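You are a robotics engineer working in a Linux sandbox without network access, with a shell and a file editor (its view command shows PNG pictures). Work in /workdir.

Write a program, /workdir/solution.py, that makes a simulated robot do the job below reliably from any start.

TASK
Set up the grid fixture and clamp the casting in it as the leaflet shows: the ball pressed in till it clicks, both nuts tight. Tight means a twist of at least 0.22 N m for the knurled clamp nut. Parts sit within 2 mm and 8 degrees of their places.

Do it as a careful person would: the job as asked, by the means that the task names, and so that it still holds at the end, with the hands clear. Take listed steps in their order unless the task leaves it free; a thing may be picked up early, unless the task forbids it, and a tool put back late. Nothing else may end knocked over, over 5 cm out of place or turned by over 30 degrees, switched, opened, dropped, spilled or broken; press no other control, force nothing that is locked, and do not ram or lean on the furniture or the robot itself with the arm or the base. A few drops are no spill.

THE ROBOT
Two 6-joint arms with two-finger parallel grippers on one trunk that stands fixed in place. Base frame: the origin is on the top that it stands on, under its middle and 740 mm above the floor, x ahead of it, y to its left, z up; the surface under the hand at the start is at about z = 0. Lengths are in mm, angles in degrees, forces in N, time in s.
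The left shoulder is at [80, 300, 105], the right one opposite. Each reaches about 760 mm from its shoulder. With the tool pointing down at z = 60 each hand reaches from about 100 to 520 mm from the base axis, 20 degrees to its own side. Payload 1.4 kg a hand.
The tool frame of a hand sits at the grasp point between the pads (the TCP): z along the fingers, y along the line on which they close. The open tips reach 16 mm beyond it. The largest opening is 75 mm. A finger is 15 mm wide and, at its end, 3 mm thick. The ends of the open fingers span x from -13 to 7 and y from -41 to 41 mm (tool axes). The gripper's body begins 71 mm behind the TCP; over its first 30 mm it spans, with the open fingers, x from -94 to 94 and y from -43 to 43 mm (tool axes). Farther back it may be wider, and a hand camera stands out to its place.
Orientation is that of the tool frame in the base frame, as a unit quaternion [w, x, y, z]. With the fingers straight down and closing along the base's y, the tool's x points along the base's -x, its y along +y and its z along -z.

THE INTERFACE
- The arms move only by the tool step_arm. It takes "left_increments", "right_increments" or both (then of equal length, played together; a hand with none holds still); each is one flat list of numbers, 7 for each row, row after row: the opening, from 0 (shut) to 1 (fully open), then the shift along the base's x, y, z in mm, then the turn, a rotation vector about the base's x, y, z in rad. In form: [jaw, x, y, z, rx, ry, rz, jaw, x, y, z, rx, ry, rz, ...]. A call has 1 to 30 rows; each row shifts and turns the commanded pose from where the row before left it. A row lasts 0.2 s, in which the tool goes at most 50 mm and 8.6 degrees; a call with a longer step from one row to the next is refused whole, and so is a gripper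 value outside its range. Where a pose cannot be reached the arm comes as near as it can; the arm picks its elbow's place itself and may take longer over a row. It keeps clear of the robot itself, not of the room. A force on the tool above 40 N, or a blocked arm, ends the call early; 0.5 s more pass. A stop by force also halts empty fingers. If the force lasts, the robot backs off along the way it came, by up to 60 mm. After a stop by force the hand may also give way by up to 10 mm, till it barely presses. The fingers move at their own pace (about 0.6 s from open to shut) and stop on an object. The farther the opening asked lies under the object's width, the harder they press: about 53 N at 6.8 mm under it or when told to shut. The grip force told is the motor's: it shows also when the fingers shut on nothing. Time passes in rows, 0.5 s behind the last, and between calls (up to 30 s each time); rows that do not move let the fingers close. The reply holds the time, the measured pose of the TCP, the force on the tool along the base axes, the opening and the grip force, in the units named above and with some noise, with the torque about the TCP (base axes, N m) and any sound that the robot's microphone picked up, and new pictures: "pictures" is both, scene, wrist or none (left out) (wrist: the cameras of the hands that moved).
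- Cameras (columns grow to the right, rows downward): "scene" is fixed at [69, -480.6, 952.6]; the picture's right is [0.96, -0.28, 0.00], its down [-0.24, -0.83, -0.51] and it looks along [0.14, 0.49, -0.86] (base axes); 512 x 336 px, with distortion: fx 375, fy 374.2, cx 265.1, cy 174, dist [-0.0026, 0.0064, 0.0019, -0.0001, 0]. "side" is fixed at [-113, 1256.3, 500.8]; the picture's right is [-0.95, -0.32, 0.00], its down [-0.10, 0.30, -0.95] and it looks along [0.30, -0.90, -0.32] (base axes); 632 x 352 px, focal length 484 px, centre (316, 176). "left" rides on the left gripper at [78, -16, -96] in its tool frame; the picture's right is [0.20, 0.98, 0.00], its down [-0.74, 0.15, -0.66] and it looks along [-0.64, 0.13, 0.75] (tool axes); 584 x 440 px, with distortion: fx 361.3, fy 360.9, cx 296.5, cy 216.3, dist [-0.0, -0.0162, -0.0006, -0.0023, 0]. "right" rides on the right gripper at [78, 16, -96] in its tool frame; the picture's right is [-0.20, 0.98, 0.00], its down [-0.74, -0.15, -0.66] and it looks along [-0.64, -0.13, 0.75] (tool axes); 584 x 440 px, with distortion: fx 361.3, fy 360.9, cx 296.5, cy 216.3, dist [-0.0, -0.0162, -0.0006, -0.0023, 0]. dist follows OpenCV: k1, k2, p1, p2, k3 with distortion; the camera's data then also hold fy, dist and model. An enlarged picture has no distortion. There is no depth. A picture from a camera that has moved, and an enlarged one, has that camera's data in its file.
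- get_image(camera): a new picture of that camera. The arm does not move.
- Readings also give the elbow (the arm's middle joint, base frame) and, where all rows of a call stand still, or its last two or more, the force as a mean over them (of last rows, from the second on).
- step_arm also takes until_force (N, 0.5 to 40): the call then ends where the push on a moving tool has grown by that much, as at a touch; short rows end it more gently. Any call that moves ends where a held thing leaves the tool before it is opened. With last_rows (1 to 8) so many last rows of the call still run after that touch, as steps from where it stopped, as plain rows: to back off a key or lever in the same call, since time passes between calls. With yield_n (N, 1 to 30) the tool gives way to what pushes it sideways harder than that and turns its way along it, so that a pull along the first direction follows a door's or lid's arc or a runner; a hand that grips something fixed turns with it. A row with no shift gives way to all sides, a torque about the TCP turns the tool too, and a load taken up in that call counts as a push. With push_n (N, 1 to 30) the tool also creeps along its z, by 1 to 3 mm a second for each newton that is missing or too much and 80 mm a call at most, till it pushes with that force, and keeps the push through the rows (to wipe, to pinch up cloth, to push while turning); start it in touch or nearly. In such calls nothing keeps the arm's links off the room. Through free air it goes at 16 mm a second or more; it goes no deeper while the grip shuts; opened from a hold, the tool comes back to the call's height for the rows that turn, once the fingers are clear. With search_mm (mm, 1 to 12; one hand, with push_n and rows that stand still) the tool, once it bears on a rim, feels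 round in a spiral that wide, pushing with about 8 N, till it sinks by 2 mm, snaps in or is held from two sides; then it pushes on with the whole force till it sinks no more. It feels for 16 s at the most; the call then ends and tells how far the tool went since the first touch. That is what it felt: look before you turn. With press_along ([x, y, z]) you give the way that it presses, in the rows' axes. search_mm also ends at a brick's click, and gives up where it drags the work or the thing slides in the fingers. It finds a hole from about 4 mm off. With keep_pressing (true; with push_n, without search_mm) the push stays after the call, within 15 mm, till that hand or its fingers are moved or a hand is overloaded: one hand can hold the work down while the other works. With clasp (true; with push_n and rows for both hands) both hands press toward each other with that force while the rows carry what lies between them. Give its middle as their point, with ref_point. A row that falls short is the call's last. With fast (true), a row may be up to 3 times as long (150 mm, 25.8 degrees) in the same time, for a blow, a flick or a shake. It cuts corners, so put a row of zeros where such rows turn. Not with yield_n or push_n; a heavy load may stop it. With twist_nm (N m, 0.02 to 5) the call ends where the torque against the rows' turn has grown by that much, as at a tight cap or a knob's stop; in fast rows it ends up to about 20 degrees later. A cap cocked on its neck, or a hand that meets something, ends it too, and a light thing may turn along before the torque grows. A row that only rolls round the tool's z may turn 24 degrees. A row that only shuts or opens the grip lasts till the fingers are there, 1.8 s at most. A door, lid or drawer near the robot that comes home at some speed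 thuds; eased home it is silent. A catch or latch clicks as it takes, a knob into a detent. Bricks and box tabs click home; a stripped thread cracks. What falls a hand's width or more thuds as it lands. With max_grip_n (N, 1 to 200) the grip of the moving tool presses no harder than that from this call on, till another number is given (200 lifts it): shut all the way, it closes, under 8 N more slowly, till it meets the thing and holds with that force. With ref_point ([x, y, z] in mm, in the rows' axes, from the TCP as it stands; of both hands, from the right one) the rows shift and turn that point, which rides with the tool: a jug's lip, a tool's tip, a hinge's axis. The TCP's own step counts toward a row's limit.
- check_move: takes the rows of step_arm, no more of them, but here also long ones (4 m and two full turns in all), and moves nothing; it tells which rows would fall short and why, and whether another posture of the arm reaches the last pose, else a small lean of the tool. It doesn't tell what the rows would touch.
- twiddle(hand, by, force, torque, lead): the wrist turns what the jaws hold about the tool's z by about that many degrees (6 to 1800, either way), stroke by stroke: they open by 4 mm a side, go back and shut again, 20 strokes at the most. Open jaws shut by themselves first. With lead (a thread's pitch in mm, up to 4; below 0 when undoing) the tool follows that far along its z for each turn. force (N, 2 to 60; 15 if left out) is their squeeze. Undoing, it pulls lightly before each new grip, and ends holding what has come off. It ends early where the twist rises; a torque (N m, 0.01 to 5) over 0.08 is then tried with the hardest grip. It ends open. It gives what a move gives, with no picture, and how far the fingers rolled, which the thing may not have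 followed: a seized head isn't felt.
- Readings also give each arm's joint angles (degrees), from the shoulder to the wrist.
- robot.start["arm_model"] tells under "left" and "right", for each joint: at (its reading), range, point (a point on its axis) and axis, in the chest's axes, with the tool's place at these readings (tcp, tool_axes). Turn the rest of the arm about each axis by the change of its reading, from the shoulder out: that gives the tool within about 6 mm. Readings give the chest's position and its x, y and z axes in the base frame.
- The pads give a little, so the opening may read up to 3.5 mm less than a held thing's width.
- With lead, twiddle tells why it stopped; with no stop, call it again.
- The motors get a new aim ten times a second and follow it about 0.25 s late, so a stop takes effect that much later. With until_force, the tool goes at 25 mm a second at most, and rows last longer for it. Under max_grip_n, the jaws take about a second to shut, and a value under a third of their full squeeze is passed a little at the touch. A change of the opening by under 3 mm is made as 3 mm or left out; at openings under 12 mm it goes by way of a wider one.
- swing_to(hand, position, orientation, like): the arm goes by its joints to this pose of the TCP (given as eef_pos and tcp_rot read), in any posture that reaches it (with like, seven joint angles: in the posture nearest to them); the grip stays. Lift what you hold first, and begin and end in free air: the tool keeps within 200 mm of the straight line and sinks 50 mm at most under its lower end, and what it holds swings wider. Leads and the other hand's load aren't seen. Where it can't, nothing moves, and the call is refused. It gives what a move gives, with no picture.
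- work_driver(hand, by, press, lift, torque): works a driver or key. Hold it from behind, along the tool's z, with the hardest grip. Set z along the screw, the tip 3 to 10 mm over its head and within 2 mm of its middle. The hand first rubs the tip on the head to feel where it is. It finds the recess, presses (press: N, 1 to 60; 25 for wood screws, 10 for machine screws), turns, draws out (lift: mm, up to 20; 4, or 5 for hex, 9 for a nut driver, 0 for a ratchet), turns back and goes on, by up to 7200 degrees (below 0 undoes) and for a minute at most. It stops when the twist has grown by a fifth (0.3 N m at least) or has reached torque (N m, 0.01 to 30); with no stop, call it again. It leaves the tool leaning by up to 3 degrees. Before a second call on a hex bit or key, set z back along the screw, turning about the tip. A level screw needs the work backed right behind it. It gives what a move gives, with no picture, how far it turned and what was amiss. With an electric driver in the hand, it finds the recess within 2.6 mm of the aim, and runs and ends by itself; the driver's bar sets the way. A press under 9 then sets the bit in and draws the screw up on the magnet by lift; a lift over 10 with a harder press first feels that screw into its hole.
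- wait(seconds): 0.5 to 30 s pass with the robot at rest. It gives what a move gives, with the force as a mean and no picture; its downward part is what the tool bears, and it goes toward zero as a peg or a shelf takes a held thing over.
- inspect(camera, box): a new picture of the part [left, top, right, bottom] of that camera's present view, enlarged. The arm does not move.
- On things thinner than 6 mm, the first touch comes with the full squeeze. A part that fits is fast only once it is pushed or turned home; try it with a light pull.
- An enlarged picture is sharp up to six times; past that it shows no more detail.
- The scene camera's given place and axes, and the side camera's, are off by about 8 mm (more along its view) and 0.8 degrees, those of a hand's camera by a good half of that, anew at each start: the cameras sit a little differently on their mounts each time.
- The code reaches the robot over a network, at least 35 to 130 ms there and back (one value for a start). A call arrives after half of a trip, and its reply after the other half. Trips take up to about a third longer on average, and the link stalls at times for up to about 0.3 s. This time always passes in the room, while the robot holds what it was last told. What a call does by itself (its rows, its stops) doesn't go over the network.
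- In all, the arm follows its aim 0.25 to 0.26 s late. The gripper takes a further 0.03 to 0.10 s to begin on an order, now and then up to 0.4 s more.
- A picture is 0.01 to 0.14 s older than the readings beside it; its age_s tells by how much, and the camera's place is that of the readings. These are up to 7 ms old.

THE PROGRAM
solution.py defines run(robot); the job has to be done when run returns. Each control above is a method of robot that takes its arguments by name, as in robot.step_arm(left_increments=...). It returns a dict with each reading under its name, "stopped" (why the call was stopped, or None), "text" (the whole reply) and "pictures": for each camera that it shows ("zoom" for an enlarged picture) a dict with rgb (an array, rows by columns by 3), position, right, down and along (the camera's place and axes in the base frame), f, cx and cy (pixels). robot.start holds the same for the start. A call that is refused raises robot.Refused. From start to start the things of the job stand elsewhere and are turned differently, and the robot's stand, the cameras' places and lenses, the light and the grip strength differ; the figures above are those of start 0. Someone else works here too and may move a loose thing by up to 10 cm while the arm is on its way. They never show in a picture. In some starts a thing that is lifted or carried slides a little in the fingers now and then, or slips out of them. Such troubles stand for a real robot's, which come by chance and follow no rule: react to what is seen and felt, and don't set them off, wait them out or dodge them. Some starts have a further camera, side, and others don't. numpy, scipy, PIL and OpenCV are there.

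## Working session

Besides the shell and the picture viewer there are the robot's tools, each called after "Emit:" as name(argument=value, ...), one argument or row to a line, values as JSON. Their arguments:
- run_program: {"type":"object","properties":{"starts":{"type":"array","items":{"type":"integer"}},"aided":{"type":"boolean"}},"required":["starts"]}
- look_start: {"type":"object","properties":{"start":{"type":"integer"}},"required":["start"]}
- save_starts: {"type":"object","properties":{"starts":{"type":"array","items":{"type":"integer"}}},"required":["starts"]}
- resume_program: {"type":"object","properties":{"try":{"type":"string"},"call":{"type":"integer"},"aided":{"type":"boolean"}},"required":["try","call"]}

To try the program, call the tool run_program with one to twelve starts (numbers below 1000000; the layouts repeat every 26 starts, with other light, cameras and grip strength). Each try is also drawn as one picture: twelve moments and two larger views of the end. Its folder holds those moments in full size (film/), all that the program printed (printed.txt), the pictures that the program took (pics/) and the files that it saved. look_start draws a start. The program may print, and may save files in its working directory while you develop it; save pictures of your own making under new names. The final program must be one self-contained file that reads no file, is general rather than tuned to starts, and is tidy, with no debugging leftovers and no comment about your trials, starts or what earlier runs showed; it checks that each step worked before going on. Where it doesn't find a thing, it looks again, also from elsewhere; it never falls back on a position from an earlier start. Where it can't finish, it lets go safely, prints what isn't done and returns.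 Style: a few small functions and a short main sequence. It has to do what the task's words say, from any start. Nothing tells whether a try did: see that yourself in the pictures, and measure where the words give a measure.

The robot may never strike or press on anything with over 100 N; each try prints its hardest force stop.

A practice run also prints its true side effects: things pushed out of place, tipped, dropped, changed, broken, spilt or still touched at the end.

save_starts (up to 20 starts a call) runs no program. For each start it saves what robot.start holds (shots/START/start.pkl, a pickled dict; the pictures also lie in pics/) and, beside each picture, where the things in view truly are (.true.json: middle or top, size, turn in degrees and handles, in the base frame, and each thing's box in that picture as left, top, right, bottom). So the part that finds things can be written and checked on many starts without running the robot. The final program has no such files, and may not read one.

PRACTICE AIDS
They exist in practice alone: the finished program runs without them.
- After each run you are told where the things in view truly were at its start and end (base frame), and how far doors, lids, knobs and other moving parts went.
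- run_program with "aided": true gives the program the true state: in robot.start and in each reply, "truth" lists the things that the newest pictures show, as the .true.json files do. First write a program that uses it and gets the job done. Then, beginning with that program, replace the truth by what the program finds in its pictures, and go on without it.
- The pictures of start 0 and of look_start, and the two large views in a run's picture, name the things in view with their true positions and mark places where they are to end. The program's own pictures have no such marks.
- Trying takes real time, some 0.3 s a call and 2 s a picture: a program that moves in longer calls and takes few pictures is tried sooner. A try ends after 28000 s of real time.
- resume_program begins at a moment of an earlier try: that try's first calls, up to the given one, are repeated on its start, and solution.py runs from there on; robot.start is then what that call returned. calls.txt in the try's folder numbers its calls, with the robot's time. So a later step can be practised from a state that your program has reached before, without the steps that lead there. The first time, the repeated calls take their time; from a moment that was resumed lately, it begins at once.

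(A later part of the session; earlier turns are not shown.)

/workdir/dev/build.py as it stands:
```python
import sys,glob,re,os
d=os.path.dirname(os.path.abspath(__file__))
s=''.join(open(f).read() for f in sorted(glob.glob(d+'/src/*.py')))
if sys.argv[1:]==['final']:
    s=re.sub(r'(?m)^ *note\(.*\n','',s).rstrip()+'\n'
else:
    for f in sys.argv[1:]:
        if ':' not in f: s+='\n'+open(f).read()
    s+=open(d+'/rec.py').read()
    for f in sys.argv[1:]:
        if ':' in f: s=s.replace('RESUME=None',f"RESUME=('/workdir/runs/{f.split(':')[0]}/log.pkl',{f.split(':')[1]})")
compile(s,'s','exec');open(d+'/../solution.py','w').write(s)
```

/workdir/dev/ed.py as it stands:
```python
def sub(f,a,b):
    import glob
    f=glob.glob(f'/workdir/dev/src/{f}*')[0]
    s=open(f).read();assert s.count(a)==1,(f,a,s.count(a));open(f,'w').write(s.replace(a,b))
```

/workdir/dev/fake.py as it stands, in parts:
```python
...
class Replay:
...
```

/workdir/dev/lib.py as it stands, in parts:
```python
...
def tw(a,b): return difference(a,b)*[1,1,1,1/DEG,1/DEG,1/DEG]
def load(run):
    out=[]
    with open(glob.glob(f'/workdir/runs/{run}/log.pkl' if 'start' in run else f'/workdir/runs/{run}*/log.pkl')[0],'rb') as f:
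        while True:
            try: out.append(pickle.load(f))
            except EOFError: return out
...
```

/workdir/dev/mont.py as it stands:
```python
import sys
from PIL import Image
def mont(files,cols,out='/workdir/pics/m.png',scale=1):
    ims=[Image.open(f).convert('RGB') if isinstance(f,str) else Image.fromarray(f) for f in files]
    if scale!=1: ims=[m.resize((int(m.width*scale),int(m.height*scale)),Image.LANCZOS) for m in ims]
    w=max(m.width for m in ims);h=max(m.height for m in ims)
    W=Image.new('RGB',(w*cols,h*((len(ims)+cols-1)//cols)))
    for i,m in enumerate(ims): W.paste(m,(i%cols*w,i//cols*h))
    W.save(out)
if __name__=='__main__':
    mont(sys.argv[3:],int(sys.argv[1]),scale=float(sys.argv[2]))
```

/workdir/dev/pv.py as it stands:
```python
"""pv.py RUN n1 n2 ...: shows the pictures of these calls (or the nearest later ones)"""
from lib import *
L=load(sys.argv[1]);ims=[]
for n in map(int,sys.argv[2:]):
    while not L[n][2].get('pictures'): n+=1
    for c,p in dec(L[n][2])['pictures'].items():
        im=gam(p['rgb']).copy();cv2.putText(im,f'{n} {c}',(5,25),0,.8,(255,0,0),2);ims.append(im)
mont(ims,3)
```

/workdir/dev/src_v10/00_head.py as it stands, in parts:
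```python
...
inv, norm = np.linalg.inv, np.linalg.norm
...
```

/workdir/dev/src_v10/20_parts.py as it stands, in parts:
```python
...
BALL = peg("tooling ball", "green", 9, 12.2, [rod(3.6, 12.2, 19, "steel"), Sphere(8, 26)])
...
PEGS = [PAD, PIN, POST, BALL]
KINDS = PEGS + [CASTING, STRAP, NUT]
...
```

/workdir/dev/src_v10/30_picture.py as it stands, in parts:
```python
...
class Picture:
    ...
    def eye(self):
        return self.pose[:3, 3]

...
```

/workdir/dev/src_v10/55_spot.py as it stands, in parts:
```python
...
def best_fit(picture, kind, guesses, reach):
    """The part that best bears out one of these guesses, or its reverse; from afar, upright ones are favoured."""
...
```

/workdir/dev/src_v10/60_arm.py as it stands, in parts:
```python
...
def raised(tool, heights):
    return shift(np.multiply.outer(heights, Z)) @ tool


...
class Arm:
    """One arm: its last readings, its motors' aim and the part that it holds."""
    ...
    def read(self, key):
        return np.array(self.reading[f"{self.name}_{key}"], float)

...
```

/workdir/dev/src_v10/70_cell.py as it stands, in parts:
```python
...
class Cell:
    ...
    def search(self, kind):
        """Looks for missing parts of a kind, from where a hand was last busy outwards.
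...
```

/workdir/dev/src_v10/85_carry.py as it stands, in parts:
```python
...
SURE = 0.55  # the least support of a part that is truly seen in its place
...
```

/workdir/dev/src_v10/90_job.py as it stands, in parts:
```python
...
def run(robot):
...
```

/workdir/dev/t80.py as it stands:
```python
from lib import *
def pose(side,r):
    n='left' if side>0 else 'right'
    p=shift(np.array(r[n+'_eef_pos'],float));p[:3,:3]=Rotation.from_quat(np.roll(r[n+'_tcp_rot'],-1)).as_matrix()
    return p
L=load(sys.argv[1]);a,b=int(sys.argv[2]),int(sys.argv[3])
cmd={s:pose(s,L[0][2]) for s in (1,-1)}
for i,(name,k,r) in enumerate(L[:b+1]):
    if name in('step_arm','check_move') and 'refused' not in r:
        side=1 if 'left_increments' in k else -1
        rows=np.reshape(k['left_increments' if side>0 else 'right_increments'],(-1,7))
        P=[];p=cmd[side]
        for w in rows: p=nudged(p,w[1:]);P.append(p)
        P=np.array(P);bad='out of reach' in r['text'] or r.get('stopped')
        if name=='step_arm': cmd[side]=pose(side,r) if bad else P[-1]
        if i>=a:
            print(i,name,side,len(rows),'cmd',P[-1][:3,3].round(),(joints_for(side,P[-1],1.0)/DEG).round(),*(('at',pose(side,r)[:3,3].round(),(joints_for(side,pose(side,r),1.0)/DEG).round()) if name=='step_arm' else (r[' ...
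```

View /workdir/pics/m.png

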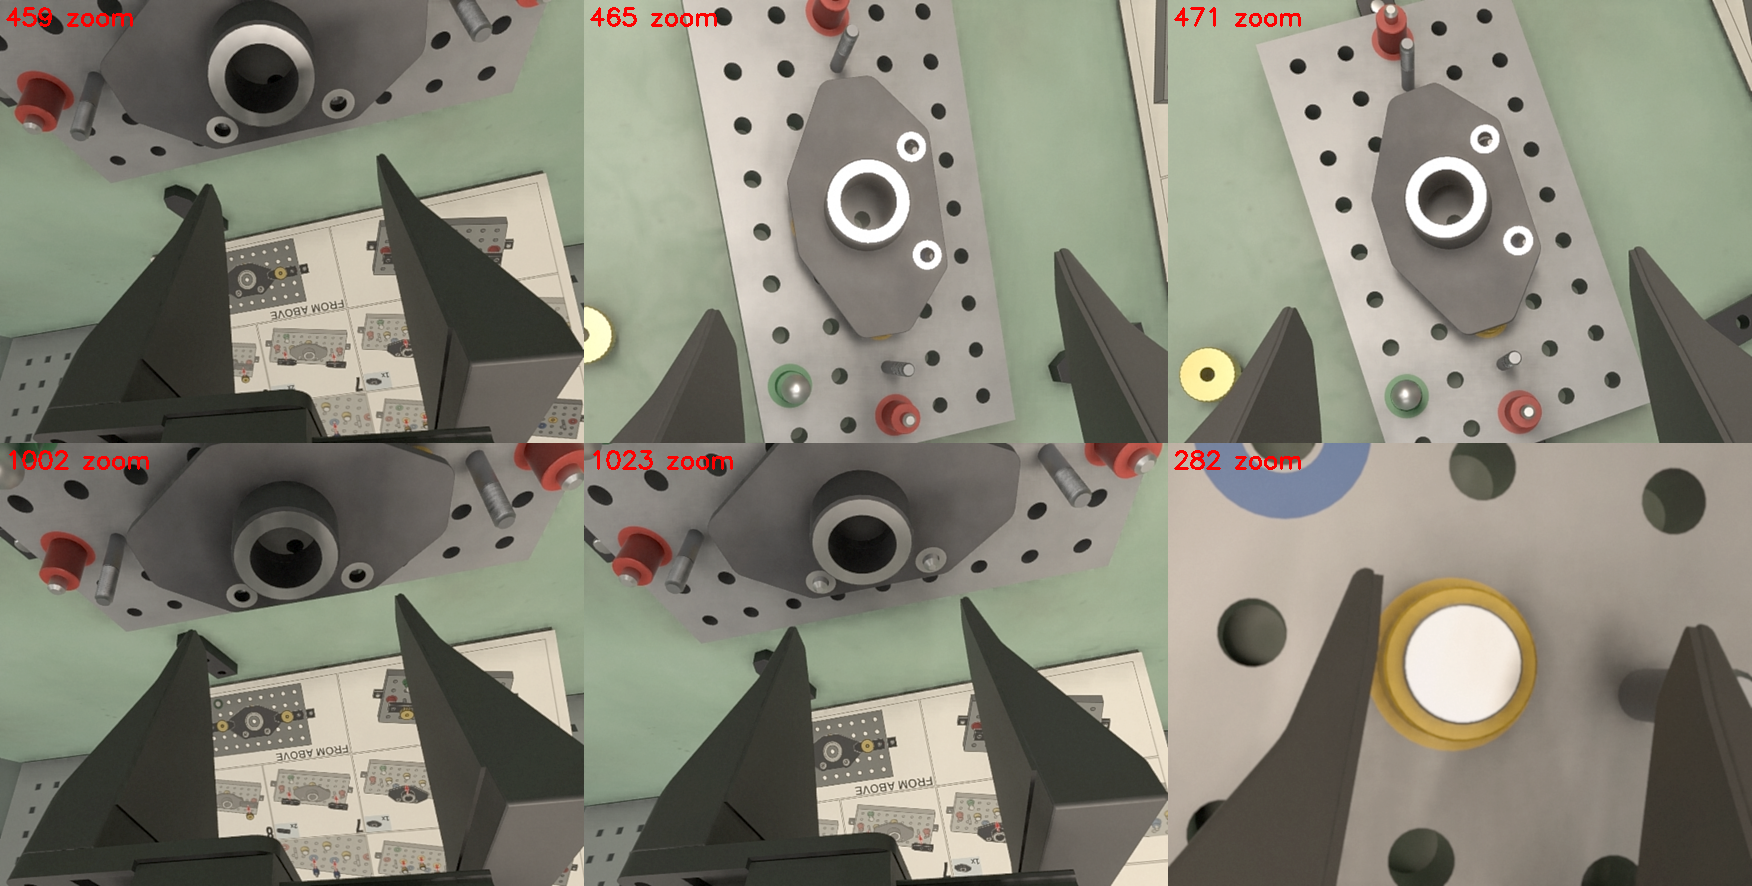

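```bash
cd /workdir/dev; cat src/55_spot.py; python3 - <<'E'
import glob,re,numpy as np
R={}
for d in sorted(glob.glob('/workdir/runs/03[0-9]_*')):
    try:T=open(d+'/notes.txt').read().split('\n')
    except: continue
    kind=None;last=None
    for l in T:
        m=re.search(r'\] leg ([a-z ]+) \d',l)
        if m: kind=m.group(1);last=None
        m=re.search(r'home \[ *(\S+) +(\S+) +(\S+)',l)
        if m: last=float(m.group(3))
        m=re.search(r'seated ([a-z ]+) ([\d.]+) \d+ \[ *(\S+) +(\S+) +(\S+)',l)
        if m and last is not None:
            R.setdefault(kind,[]).append((last,float(m.group(2)),float(m.group(5)),d[14:]));last=None
for k,v in R.items():
    z=np.array([x[0] for x in v]);print(k,len(v),np.percentile(z,[0,5,50,90,97,100]).round(1))
    print('   ',[x for x in sorted(v)[-7:]])
E
```

```text
# ---------------------------------------------------------------- finding loose things

STEP = 3.0
CHART = np.stack(np.meshgrid(np.arange(-546, 547, STEP), np.arange(-345, 330, STEP), [-TOP]), -1)[:, :, 0]
STILL = 1e-3  # the slack of what is known not to move


def match_outline(evidence, solid, angles, least):
    """Poses on the chart, best first, where the evidence fills a solid's outline but not the band round it."""
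    half, scores = int(solid.radius / STEP) + 6, []
    for angle in angles:
        corners = apply(turn(2, angle), solid.rings[0])[:, :2] / STEP + half
        inside = cv2.fillConvexPoly(np.zeros((2 * half + 1,) * 2, np.float32), np.int32(16 * corners), 1, shift=4)
        band = cv2.dilate(inside, np.ones((9, 9))) - inside
        scores.append(cv2.filter2D(np.float32(evidence), -1, inside / inside.sum() - band / band.sum(),
                                   borderType=cv2.BORDER_CONSTANT))
    best, angles = np.max(scores, 0), angles[np.argmax(scores, 0)]
    peaks = (best > least) & (best == cv2.dilate(best, np.ones((half, half))))
    return (shift(CHART[peaks]) @ turn(2, angles[peaks]))[np.argsort(-best[peaks])]


def empty_rings(picture, plate):
    """The outlines in the picture of the coloured rings whose hole is seen to be open."""
    outlines = []
    for place in plate @ np.array([place for kind in PEGS for place in kind.places]):
        pixels = picture.project(apply(place, np.array([circle(radius, 0) for radius in (1, 3, 5, 8, 16)])))
        values = picture.sample(pixels).max(2)
        if np.percentile(values[:3], 20) < 0.7 * np.median(values[3]):
            outlines.append(np.int32(pixels[4].round()))
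    return outlines


def blobs(picture, paint, blanks):
    """The middles of the patches of this paint, outside the blanks, that are about as large as a small part."""
    middles, mask = [], np.uint8(likeness(picture.rgb, paint) > 0.5)
    for blank in blanks:
        cv2.fillConvexPoly(mask, blank, 0)
    for outline in cv2.findContours(mask, cv2.RETR_EXTERNAL, cv2.CHAIN_APPROX_SIMPLE)[0]:
        moments = cv2.moments(cv2.convexHull(outline))
        middle = np.array([moments["m10"], moments["m01"]]) / max(moments["m00"], 1)
        if 60 < moments["m00"] / picture.scale(picture.on_level(middle, 20)) ** 2 < 1600:
            middles.append(middle)
    return np.reshape(middles, (-1, 2))


def postures(kind, picture, pixel, level):
    """The poses in which a round part could rest at this level, or in a hole, with its body at this pixel."""
    poses = []
    for rest in kind.rests + [np.eye(4)] * int(level == TOP):
        for angle in DEG * np.arange(0, 360, 360 if on_end(rest) else 30):
            pose = shift(0, 0, level) @ turn(2, angle) @ rest
            body = apply(pose, kind.grip)
            poses.append(shift(picture.on_level(pixel, body[2]) - body) @ pose)
    return poses


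def on_end(pose):
    return abs(pose[2, 2]) > 0.9


def best_fit(picture, kind, guesses, reach):
    """The part that best bears out one of these guesses, or its reverse; from afar, upright ones are favoured."""
    if not kind.round:
        points = kind.hull[0].points
        guesses = guesses + [guess @ shift((points.min(0) + points.max(0)) * [1, 1, 0]) @ turn(2, np.pi)
                             for guess in guesses]
    parts = []
    for guess in guesses:
        if kind.round:
            slack = [0.7, STILL, STILL, STILL] if on_end(guess) else [1, 0.05, 0.05, 0.3]
        else:
            slack = [4, 0.1, 0.1, 0.3] if guess[2, 3] > TOP + 3 else [0.7, STILL, STILL, 0.3]
        fit = fit_pose(picture, kind.shape, guess, [6, 6, *slack], reach)
        odd = kind is not BALL and guess[2, 2] < 0.9 and picture.grain(guess[:3, 3]) > 0.3
        parts.append(Part(kind, fit.pose, fit.support * fit.count / (fit.count + 2) - 0.1 * odd))
    return max(parts, key=lambda part: part.support)


rest pad 213 [-1.6 -0.1  0.6  1.8  3.3  4.5]
    [(3.44, 0.81, 0.19, '039_start70'), (3.9, 1.0, -4.85, '039_start71'), (3.98, 1.0, -5.02, '036_start63'), (4.17, 1.0, -4.93, '033_start33'), (4.22, 0.97, -3.77, '032_start31'), (4.29, 1.0, -4.65, '032_start37'), (4.46, 1.0, -4.82, '032_start33')]
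locating pin 140 [-1.6 -0.4  0.3  1.4  1.8  2.9]
    [(1.77, 0.82, 0.63, '036_start60'), (1.8, 0.74, 0.65, '039_start81'), (1.86, 0.78, 0.91, '032_start41'), (2.43, 0.77, 0.72, '039_start80'), (2.6, 0.76, 0.58, '031_start28'), (2.7, 0.68, 0.45, '030_start12'), (2.86, 0.73, 0.54, '033_start27')]
heel post 138 [-1.7 -1.5 -0.5  0.7  1.9  3.3]
    [(1.55, 0.81, -0.61, '031_start16'), (1.57, 0.74, 0.38, '032_start29'), (1.92, 0.77, -0.47, '031_start34'), (1.93, 0.84, 0.4, '033_start45'), (2.04, 0.76, -0.34, '030_start6'), (3.17, 0.73, -0.03, '036_start63'), (3.29, 0.85, -0.66, '032_start16')]
tooling ball 69 [0.8 1.  1.6 2.6 3.  6. ]
    [(2.86, 0.61, 0.94, '036_start64'), (2.91, 0.83, 0.67, '032_start42'), (2.96, 0.73, 1.0, '030_start6'), (2.96, 0.83, 0.71, '030_start5'), (3.04, 0.73, 1.79, '030_start13'), (3.2, 0.61, 0.73, '030_start3'), (6.05, 0.79, 1.45, '031_start16')]
casting 70 [-1.1 -0.8  0.6  1.1  2.1  4.4]
    [(1.06, 0.89, -1.63, '033_start33'), (1.22, 0.86, -1.81, '030_start6'), (1.22, 0.89, -1.56, '030_start3'), (1.96, 0.89, -1.47, '030_start13'), (2.1, 0.0, 0.0, '031_start16'), (4.43, 0.87, -1.61, '033_start55'), (4.44, 0.36, 1.68, '039_start70')]
strap clamp 134 [-1.6 -0.9 -0.2  0.7  1.2  1.6]
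    [(1.12, 0.86, -0.67, '031_start34'), (1.17, 0.81, 0.48, '039_start86'), (1.18, 0.94, 0.66, '030_start15'), (1.43, 0.84, -1.22, '030_start13'), (1.43, 0.92, 0.17, '032_start39'), (1.5, 0.88, -1.28, '033_start53'), (1.64, 0.81, -1.0, '033_start55')]
clamp nut 133 [-4.  -0.2  0.5  1.2  1.8  2.3]
    [(1.73, 0.78, 1.45, '030_start1'), (1.77, 0.53, 3.32, '033_start62'), (1.81, 0.87, 0.8, '039_start87'), (1.96, 0.91, 0.84, '030_start1'), (1.99, 0.87, -5.74, '030_start7'), (2.1, 0.58, 2.21, '031_start36'), (2.26, 0.88, -0.11, '030_start13')]
```

```bash
cd /workdir/dev; python3 t80.py 039_start70 172 180; python3 - <<'E'
from lib import *
L=load('039_start70')
for i in (177,178,179): print(L[i][0],L[i][2]['text'].replace('\n',' | ')[:700])
E
python3 pv.py 039_start70 174 175 180
```

```text
172 step_arm -1 3 cmd [132.  37.  78.] [78. 28. 80. 73.  1.  3.] at [131.  38.  80.] [78. 27. 81. 72.  1.  4.] 
173 step_arm -1 21 cmd [132.  37.  78.] [78. 28. 80. 73.  1.  3.] at [132.  37.  78.] [78. 28. 81. 73.  1.  3.] 
176 check_move -1 27 cmd [136.  35.  83.] [77. 25. 83. 71. -1.  2.] every row is in reach 
177 step_arm -1 18 cmd [133.  37.  38.] [78. 29. 88. 65.  1.  3.] at [132.  38.  39.] [78. 29. 88. 64.  1.  3.] 
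178 step_arm -1 4 cmd [133.  37.  38.] [78. 29. 88. 65.  1.  3.] at [132.  37.  39.] [78. 29. 88. 65.  1.  3.] 
179 step_arm -1 4 cmd [133.  37.  38.] [78. 29. 88. 65.  1.  3.] at [132.  38.  39.] [78. 29. 88. 64.  1.  3.] 
180 step_arm -1 12 cmd [132.  37.  81.] [78. 28. 80. 73.  1.  3.] at [131.  36.  76.] [78. 28. 81. 73.  2.  3.] 
step_arm time_s: 318.3 | left_eef_pos: [167.8, 529.5, 258.8] | left_tcp_rot: [0.226, -0.519, 0.812, 0.141] | left_wrist_force: [0.0, 0.7, 0.5] | left_wrist_torque: [-0.05, 0.0, 0.01] | left_grip_width: 75.0 | left_grip_force: 0.1 | left_joint angles: [-65.1, -15.2, 0.0, 88.5, 75.8, 89.7, 0.2] | left_elbow: [39.0, 255.2, 360.0] | right_eef_pos: [132.0, 37.6, 39.3] | right_tcp_rot: [0.0, -0.608, 0.794, -0.017] | right_wrist_force: [0.1, 0.4, 0.6] | right_wrist_torque: [0.01, 0.03, 0.02] | right_grip_width: 40.1 | right_grip_force: 0.0 | right_joint angles: [78.3, 29.2, 0.0, 87.6, 64.4, 91.5, 3.3] | right_elbow: [90.0, -154.0, 336.0] | right joints allow a turn about the tool's z of: [120.0, -120.0] | c
step_arm time_s: 320.0 | left_eef_pos: [167.8, 529.4, 258.8] | left_tcp_rot: [0.226, -0.519, 0.812, 0.141] | left_wrist_force: [0.0, 0.6, 0.3] | left_mean force: [0.27, 0.58, 0.49] | left_wrist_torque: [-0.03, -0.03, 0.03] | left_grip_width: 75.0 | left_grip_force: 0.2 | left_joint angles: [-65.1, -15.2, 0.0, 88.5, 75.8, 89.8, 0.2] | left_elbow: [39.0, 255.2, 360.0] | right_eef_pos: [132.1, 37.2, 39.3] | right_tcp_rot: [-0.001, -0.608, 0.794, -0.017] | right_wrist_force: [-0.5, -1.6, -0.5] | right_mean force: [-0.13, -1.06, -0.08] | right_wrist_torque: [0.02, -0.03, 0.01] | right_grip_width: 0.0 | right_grip_force: 44.1 | right_joint angles: [78.2, 29.2, 0.0, 87.6, 64.6, 91.4, 3.3] | right_elbow: [89
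step_arm time_s: 321.7 | left_eef_pos: [167.8, 529.4, 258.8] | left_tcp_rot: [0.226, -0.519, 0.812, 0.141] | left_wrist_force: [-0.4, 1.0, -0.4] | left_mean force: [0.45, 0.41, 0.45] | left_wrist_torque: [-0.02, -0.04, 0.03] | left_grip_width: 75.0 | left_grip_force: 0.1 | left_joint angles: [-65.1, -15.2, 0.0, 88.5, 75.8, 89.8, 0.2] | left_elbow: [39.0, 255.2, 360.0] | right_eef_pos: [131.8, 37.5, 38.7] | right_tcp_rot: [0.0, -0.608, 0.794, -0.017] | right_wrist_force: [0.1, 0.5, 0.4] | right_mean force: [0.02, 0.32, 0.26] | right_wrist_torque: [-0.01, 0.01, 0.0] | right_grip_width: 10.1 | right_grip_force: 0.0 | right_joint angles: [78.2, 29.2, 0.0, 87.8, 64.3, 91.5, 3.3] | right_elbow: [89.9, -154
```

View /workdir/pics/m.png

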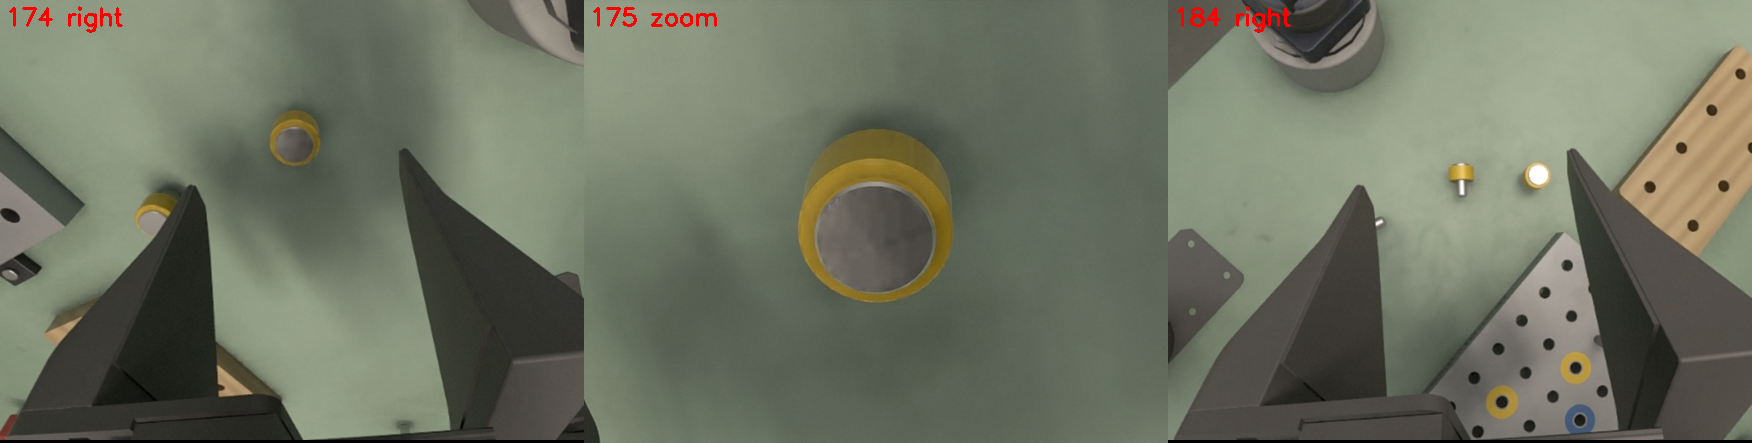

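```bash
cd /workdir/dev; export OMP_NUM_THREADS=1 OPENBLAS_NUM_THREADS=1; cat src/30_picture.py | sed -n 60,151p; cat > grab4.py <<'E'
"""Replays a run and pickles the close-ups of sight_seated between two calls: SRC=.. grab4.py RUN from to"""
from fake import *
import lib
name,a,b=sys.argv[1],int(sys.argv[2]),int(sys.argv[3])
lib.note=lambda *a:None
R=Replay(name,b);O=lib.sight_seated;CU=lib.Arm.close_up;last=[None];out=[]
def cu(s,p): last[0]=CU(s,p);return last[0]
lib.Arm.close_up=cu
def ss(c,arm,part):
    before=part.pose;r=O(c,arm,part)
    if R.n>=a: out.append((R.n,KINDS.index(part.kind),last[0],r[0],before))
    return r
lib.sight_seated=ss
try: lib.run(R)
except End: pass
pickle.dump(out,open(f's_{name}.pkl','wb'));print(len(out))
E
SRC=src_v10 python3 grab4.py 039_start70 455 472
```

```text
        return self.eye + rays * (z - self.eye[2]) / np.minimum(rays[..., 2:], -1e-3)

    def holds(self, pixels, border=2):
        return ((pixels > border) & (pixels < self.size - 1 - border)).all(-1)

    def shows(self, points, screens, border=3):
        """Whether these points are in plain view, near enough and not seen too flatly."""
        rays = self.eye - points
        seen = self.holds(self.project(points), border) & (norm(rays, axis=-1) < np.minimum(540, 1.8 * rays[..., 2]))
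        for solid in self.screens + screens:
            seen[seen] = ~solid.hides(points[seen], self.eye, 5)
        return seen

    def sample(self, pixels):
        return cv2.remap(self.rgb, np.float32(pixels), None, cv2.INTER_LINEAR,
                         borderMode=cv2.BORDER_REPLICATE)

    def scale(self, point):
        """Pixels to a millimetre at this point."""
        return self.focal / max((point - self.eye) @ self.pose[:3, 2], 1.0)

    def grain(self, point):
        """The finest detail worth looking for at this point, in mm."""
        return max(1 / self.scale(point), 0.22)


@dataclass
class Fit:
    pose: np.ndarray
    support: float = 0.0       # the share of the model's edges that the picture bears out
    count: int = 0
    weight: np.ndarray = None  # the inverse covariance of a nudge of the pose


def find_edges(picture, shape, pose, reach):
    """How many grains the picture's edges lie outside the model's, and how a nudge moves those."""
    back = inv(pose)
    screens = [solid.moved(back) for solid in picture.screens]
    grain = picture.grain(pose[:3, 3])
    points, tangents, insides, paints = shape.edge_points(apply(back, picture.eye), screens, 3.5 * grain)
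    pixel = grain * picture.scale(pose[:3, 3])
    points, tangents, insides = apply(pose, points), tangents @ pose[:3, :3].T, apply(pose, insides)
    pixels = picture.project(points)
    normals = unit(picture.project(points + 0.1 * tangents) - pixels) @ [[0, 1], [-1, 0]]
    normals *= np.sign(((pixels - picture.project(insides)) * normals).sum(1))[:, None]
    keep = picture.holds(pixels, 4)
    if keep.sum() < 12:
        return None
    points, pixels, normals, paints = points[keep], pixels[keep], normals[keep], paints[keep]
    steps = np.arange(-np.ceil(reach) - 3, np.ceil(reach) + 4)
    colours = picture.sample(pixels[:, None] + normals[:, None] * steps[:, None] * pixel)
    slope = norm(colours[:, 3:-1] - colours[:, 1:-3], axis=2)
    score = np.sqrt(slope / (colours[:, 2:-2].sum(2) + 60))
    for paint in set(paints) - {"steel"}:
        fits = likeness(colours[paints == paint], paint)
        score[paints == paint] *= np.clip(1.5 * (fits[:, :-4] - fits[:, 4:]), 0, 1)
    before, middle, after = slope[:, :-2], slope[:, 1:-1], slope[:, 2:]
    score = score[:, 1:-1] * ((middle >= before) & (middle > after))
    best = (np.arange(len(score)), (score / (1 + (steps[3:-3] / reach) ** 2)).argmax(1))
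    bend = np.minimum((before - 2 * middle + after)[best], -1e-6)
    gaps = steps[3:-3][best[1]] + np.clip(0.5 * (before - after)[best] / bend, -0.5, 0.5)
    trust = np.clip(score[best] / 0.15 - 0.7, 0, 1) * np.where(paints == "steel", 0.4, 1.0)
    along = np.stack([((picture.project(points + 0.01 * axis) - pixels) * normals).sum(1) / 0.01 / pixel
                      for axis in np.eye(3)], 1)
    return gaps, np.c_[along, np.cross(points - pose[:3, 3], along)], trust, paints


def fit_pose(picture, shape, guess, slack, reach=3.0, axes=np.eye(4)):
    """Moves a shape onto its edges in the picture, starting within reach mm of them.

    slack tells how far the guess may be off: three shifts and three turns, in these axes.
    """
    axes = np.kron(np.eye(2), axes[:3, :3])
    pose, stiffness = guess, axes @ np.diag(np.array(slack, float) ** -2) @ axes.T
    first = np.clip(reach / picture.grain(guess[:3, 3]), 2.5, 45)
    for reach in np.r_[np.geomspace(first, 2.5, 5), 2]:
        edges = find_edges(picture, shape, pose, reach)
        if edges is None:
            return Fit(guess)
        gaps, rates, trust, paints = edges
        step, spread = np.zeros(6), 0.25 * reach
        for _ in range(4):
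            share = trust / (1 + ((gaps - rates @ step) / (2 * spread)) ** 2) ** 2
            weighted = rates.T * share / spread ** 2 * min(1, 60 / len(gaps))
            step = np.linalg.solve(weighted @ rates + stiffness,
                                   weighted @ gaps - stiffness @ difference(pose, guess))
        pose = nudged(pose, step)
    met = trust * (np.abs(gaps - rates @ step) < 1.1)
    support = met.sum() / np.where(paints == "steel", 0.4, 1.0).sum()
    return Fit(pose, support, int((met > 0.3).sum()), weighted @ rates)


3
```

```bash
cd /workdir/dev; export OMP_NUM_THREADS=1 OPENBLAS_NUM_THREADS=1; cat > t85.py <<'E'
from lib import *
import time
for n,k,pic,place,before in pickle.load(open(f's_{sys.argv[1]}.pkl','rb')):
    kind=KINDS[k]
    for h in (0,5,10,14):
        t=time.time();p=best_fit(pic,kind,[raised(place,h)],7)
        print(n,h,round(p.support,2),tw(inv(place)@p.pose,np.eye(4)),round(time.time()-t,2))
E
python3 t85.py 039_start70
```

```text
459 0 0.69 [-1.01 -2.61  5.61  9.84  0.04 -0.85] 0.13
459 5 0.69 [-1.02 -2.65  5.64  9.82  0.03 -0.85] 0.13
459 10 0.69 [-1.03 -2.68  5.69  9.79  0.03 -0.85] 0.13
459 14 0.2 [-0.14 -2.74 12.69 -3.9   0.97  0.73] 0.13
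465 0 0.6 [-1.14 -3.02  6.01 10.3  -0.52 -1.06] 0.12
465 5 0.62 [-1.02 -3.28  6.63 10.11 -0.61 -1.07] 0.11
465 10 0.66 [-0.85 -3.72  7.67  9.74 -0.72 -1.09] 0.11
465 14 0.65 [-0.75 -4.    8.35  9.48 -0.78 -1.1 ] 0.11
471 0 0.67 [-1.27 -2.89  5.61 10.78 -0.58 -1.14] 0.11
471 5 0.66 [-1.22 -2.92  5.75 10.76 -0.62 -1.14] 0.11
471 10 0.67 [-1.16 -2.96  5.91 10.72 -0.64 -1.13] 0.12
471 14 0.67 [-1.11 -2.99  6.05 10.7  -0.67 -1.13] 0.12
```

```bash
cd /workdir/dev; python3 - <<'E'
from ed import sub
sub('85','''    if part.support < SURE:
        cell.parts.remove(part)''','''    if part.support < SURE and part.kind.round:  # a flat part may be perched askew, and is measured when gripped
        cell.parts.remove(part)''')
sub('85','''    home = miss[2] < 4.5 + 2 * (arm.part.kind is BALL) and norm(miss[:2]) < 5''','''    home = miss[2] < (6.5 if arm.part.kind in PEGS else 3.5) and norm(miss[:2]) < 5''')
E
python3 t80.py 039_start70 246 258; grep -E "down|home|over" /workdir/runs/039_start78/notes.txt | head -14 | cut -c1-120;  grep -v check_move /workdir/runs/039_start84/notes.txt | grep -E "leg|down|home|over|held" | sed -n 10,62p | cut -c1-150
```

```text
247 step_arm 1 22 cmd [ 345. -200.   76.] [-74.  61.  40.  66. -39. 114.] at [ 344. -200.   74.] [-74.  62.  39.  68. -38. 114.] 
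248 step_arm 1 22 cmd [ 345. -199.   73.] [-74.  61.  41.  65. -39. 114.] at [ 344. -199.   72.] [-74.  61.  41.  66. -39. 114.] 
249 step_arm 1 22 cmd [ 345. -199.   72.] [-74.  61.  41.  66. -39. 114.] at [ 345. -198.   64.] [-74.  61.  41.  65. -38. 114.] 
250 step_arm 1 11 cmd [ 347. -197.   96.] [-74.  62.  33.  73. -39. 114.] at [ 347. -197.   98.] [-74.  62.  33.  73. -38. 114.] 
251 check_move 1 30 cmd [171.  -5.  65.] [-79. -13. 139.  12. -23. -21.] every row is in reach 
252 step_arm 1 22 cmd [171.  -5.  65.] [-79. -13. 139.  12. -23. -21.] at [174.  -3.  63.] [-78. -12. 138.  13. -23. -20.] 
253 step_arm 1 22 cmd [171.  -5.  48.] [-79. -11. 141.   7. -23. -21.] at [171.  -3.  45.] [-79. -10. 141.   8. -23. -21.] 
255 step_arm 1 15 cmd [169.  -9.  23.] [-81.  -8. 149.  -7. -25. -20.] at [170.  -6.  22.] [-80.  -8. 149.  -6. -25. -19.] 
256 step_arm 1 4 cmd [169.  -9.  23.] [-81.  -8. 149.  -7. -25. -20.] at [170.  -6.  23.] [-80.  -8. 149.  -7. -25. -19.] 
257 step_arm 1 12 cmd [171.  -8.  68.] [-80. -15. 143.   5. -25. -19.] at [172.  -8.  66.] [-80. -14. 143.   5. -25. -19.] 
258 check_move 1 28 cmd [166.  -4.  70.] [-81. -15. 142.   9. -26. -22.] every row is in reach 
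[170 326]   over [-0.07  0.45  0.34 -0.02 -0.07 -0.04]
[171 332]   down [ 2.14 -1.03 14.46 -0.31 -0.55 -0.18] [-1.1  0.   5.2]
[172 337]   down [ 2.55 -2.11 14.41 -0.66 -0.78  0.06] [-0.3  0.8  5.2]
[173 343]   down [ 2.16 -2.16 14.79 -0.78 -0.72  0.06] [ 0.5 -1.7  4.8]
[174 348]   down [ 0.54 -2.19 14.69 -0.59 -0.56 -0.15] [ 0.5 -0.5  4.8]
[181 370]   over [ 1.14 -0.94 -0.21 -0.22 -0.21  0.06]
[182 376]   down [-0.53  0.23  3.89  0.19  0.25 -0.32] [-0.5  1.4 -1. ]
[183 380]   home [ 0.29  0.25  1.19 -0.05  0.01 -0.4 ] [-1.3  0.7  0.6]
[205 431]   over [-0.16 -0.44  0.29 -0.01  0.03 -0.24]
[206 436]   down [-0.34 -0.33  4.27 -0.02  0.08 -0.11] [-1.1  1.  -1.1]
[207 440]   home [ 1.24  0.67  0.51 -0.25 -0.05  0.27] [-1.5  1.3 -0.5]
[230 491]   over [ 0.5   0.96 -1.25  0.08  0.26 -0.02]
[231 497]   down [-0.54 -0.18  1.62  0.41  0.17  0.19] [ 0.1  0.1 -0.9]
[232 500]   home [-0.09 -0.76  0.84 -0.12 -0.15  0.06] [ 1.6 -1.1  0.1]
[199 378]   home [-0.29  0.56  0.51  0.05  0.17  0.08] [-2.3 -1.7 -0.8]
[204 0] leg rest pad 19.0 right from [115.65  25.34  21.2 ] 1 tilt 5 to [348.72 -81.29  22.  ] 1 tilt 5 span 22
[218 0]   held 0.92 239 [-0.42  0.2  -0.05 -0.12  0.46 -0.01]
[222 431]   over [ 0.12  0.95 -0.72  0.11 -0.1  -0.03]
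[223 436]   down [ 1.39  1.23 13.58  0.52 -0.61 -0.07] [ 0.1 -0.2  4.4]
[224 442]   down [ 1.84  0.14 13.7   0.3  -0.45  0.01] [-0.1 -0.6  3.7]
[225 448]   down [ 1.81  1.16 13.71  0.52 -0.59  0.03] [-1.1 -0.8  3.2]
[226 453]   down [ 1.64  0.76 13.4   0.24 -0.55  0.06] [-1.7 -1.2  3.6]
[229 0]   held 0.89 229 [-0.05 -0.04  0.    0.24 -0.26  0.05]
[233 475]   over [-1.4   0.17  0.32 -0.06  0.16  0.12]
[234 480]   down [ 0.55 -1.22  3.63 -0.17  0.08 -0.26] [1.7 2.2 1. ]
[235 484]   home [ 0.69 -0.97  0.1   0.33 -0.02 -0.33] [-0.9  0.2  0.6]
[240 0] leg locating pin 18.0 right from [148.47  79.22  20.92] 1 tilt 5 to [ 376.59 -171.97   22.  ] 1 tilt 5 span 18
[256 0]   held 0.82 271 [-0.31  0.15 -1.14 -0.1  -0.41  0.01]
[260 536]   over [ 0.64 -0.25 -0.19  0.01  0.02 -0.02]
[261 541]   down [-0.26  0.94  3.26  0.    0.18  0.01] [ 0.3 -0.3 -0.4]
[262 545]   home [-0.6   1.37  0.25 -0.11 -0.09 -0.07] [-0.8  0.1 -1.2]
[266 0] leg locating pin 20.0 left from [429.3  114.01  20.94] 1 tilt 25 to [ 378.   -111.99   22.  ] 1 tilt 25 span 18
[281 0]   held 0.75 253 [-0.11 -0.09 -0.66  0.69  0.6  -0.31]
[285 598]   over [-0.92 -0.01  0.63 -0.18  0.09 -0.19]
[286 603]   down [-0.26 -0.91  4.94  0.19  0.05  0.19] [-2.9  4.  -1.4]
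[287 607]   home [ 0.58 -0.69  0.68 -0.08 -0.06  0.14] [-2.9  2.8 -0.6]
[292 0] leg heel post 19.0 left from [227.48 235.45  21.05] 1 tilt 5 to [350.13 -21.31  22.  ] 1 tilt 5 span 18
[306 0]   held 0.75 230 [-0.21 -0.05 -0.2  -0.02 -0.21 -0.03]
[310 656]   over [-0.14 -0.21 -0.33  0.1   0.05 -0.09]
[311 662]   down [ 1.07  2.28  4.41  0.35 -0.2   0.13] [-1.7  0.9 -0.6]
[312 665]   home [ 0.23  0.62 -0.47 -0.15 -0.21  0.12] [ 0.4 -0.5  0.5]
[316 0] leg heel post 20.0 right from [462.55 -20.13  20.72] 1 tilt 15 to [ 344.49 -261.24   22.  ] 1 tilt 15 span 18
[333 0]   held 0.9 273 [-0.17 -0.09 -0.66 -0.07  0.62  0.  ]
[336 719]   over [-0.29  0.37 -0.01  0.04  0.09 -0.07]
[337 724]   down [ 1.21  1.33 12.77 -0.06 -0.43  0.29] [ 0.9 -1.2  3.7]
[338 730]   down [ 1.52  1.71 12.63  0.01 -0.68  0.34] [-1.6 -1.6  4. ]
[339 736]   down [ 1.08  1.73 12.56  0.01 -0.55  0.05] [-1.6 -0.6  5.1]
[340 741]   down [ 1.14  0.38 12.5  -0.06 -0.27  0.2 ] [-0.5  0.1  3.9]
[343 0]   held 0.9 268 [ 0.01 -0.   -0.03  0.06 -0.02 -0.05]
[347 763]   over [-0.5  -0.1  -0.51 -0.26  0.12  0.03]
[348 769]   down [ 1.5   0.52 12.85  0.31 -0.58  0.2 ] [ 0.7 -0.6  4.6]
[349 774]   down [ 1.33 -0.78  6.12 -0.08 -0.36 -0.22] [ 0.3  0.  -1.5]
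[350 778]   home [ 1.82  0.35  0.12 -0.35 -0.32  0.09] [ 0.6 -0.2  0.3]
[354 0] leg tooling ball 66.0 left from [335.92  44.31   8.48] 0 tilt 0 to [202.99 102.19   9.  ] 0 tilt 0 span 47.8
[368 0]   held 0.74 236 [-1.97 -0.08  0.13 -0.4  -0.24  0.19]
[371 843] leg tooling ball 29.0 right from [202.82  95.19   9.  ] 0 tilt 45 to [ 285.21 -229.84   22.  ] 1 tilt 45 span 18
[380 0] leg tooling ball 28.0 right from [190.61  96.46   9.7 ] 0 tilt 45 to [ 285.21 -229.84   22.  ] 1 tilt 45 span 18
[394 0]   held 0.78 121 [ 0.6  -0.33 -0.08  0.79  1.13  0.89]
[396 898]   over [ 0.    0.28  0.49 -0.1  -0.22 -0.01]
[397 903]   down [ 0.14 -0.32  6.69 -0.35  0.3   0.26] [ 2.6 -0.3 -0.3]
[398 907]   home [ 0.19 -0.38  1.71  0.4   0.56 -0.2 ] [ 1.6 -0.7  0.7]
[417 0] leg casting 21.0 right from [ 189.9  -374.36   16.47] 1 tilt 5 to [ 347.31 -141.27   36.  ] 1 tilt 5 span 44
[433 0]   held 0.63 386 [-0.41  0.16 -0.04 -0.79 -0.    0.49]
[437 990]   over [-0.17  0.1  -0.45  0.08  0.23  0.09]
[438 996]   down [-0.4   1.54  3.77  0.06  0.19  0.16] [ 3.1  0.6 -5.5]
[439 1000]   home [-0.43  1.92  0.19 -0.12 -0.44  0.41] [ 3.3  1.3 -4.4]
[443 0] leg strap clamp 19.0 right from [ 101.77 -498.62    7.7 ] 1 tilt 5 to [ 345.19 -231.25   43.  ] 1 tilt 5 span 24
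```

```bash
cd /workdir/dev; python3 - <<'E'
from ed import sub
sub('60','''            if miss > max(0.6 * last, 6):''','''            if miss > max(0.6 * last, 9):''')
E
python3 build.py; rm -rf src_v11; cp -r src src_v11
```

```text
(no output)
```

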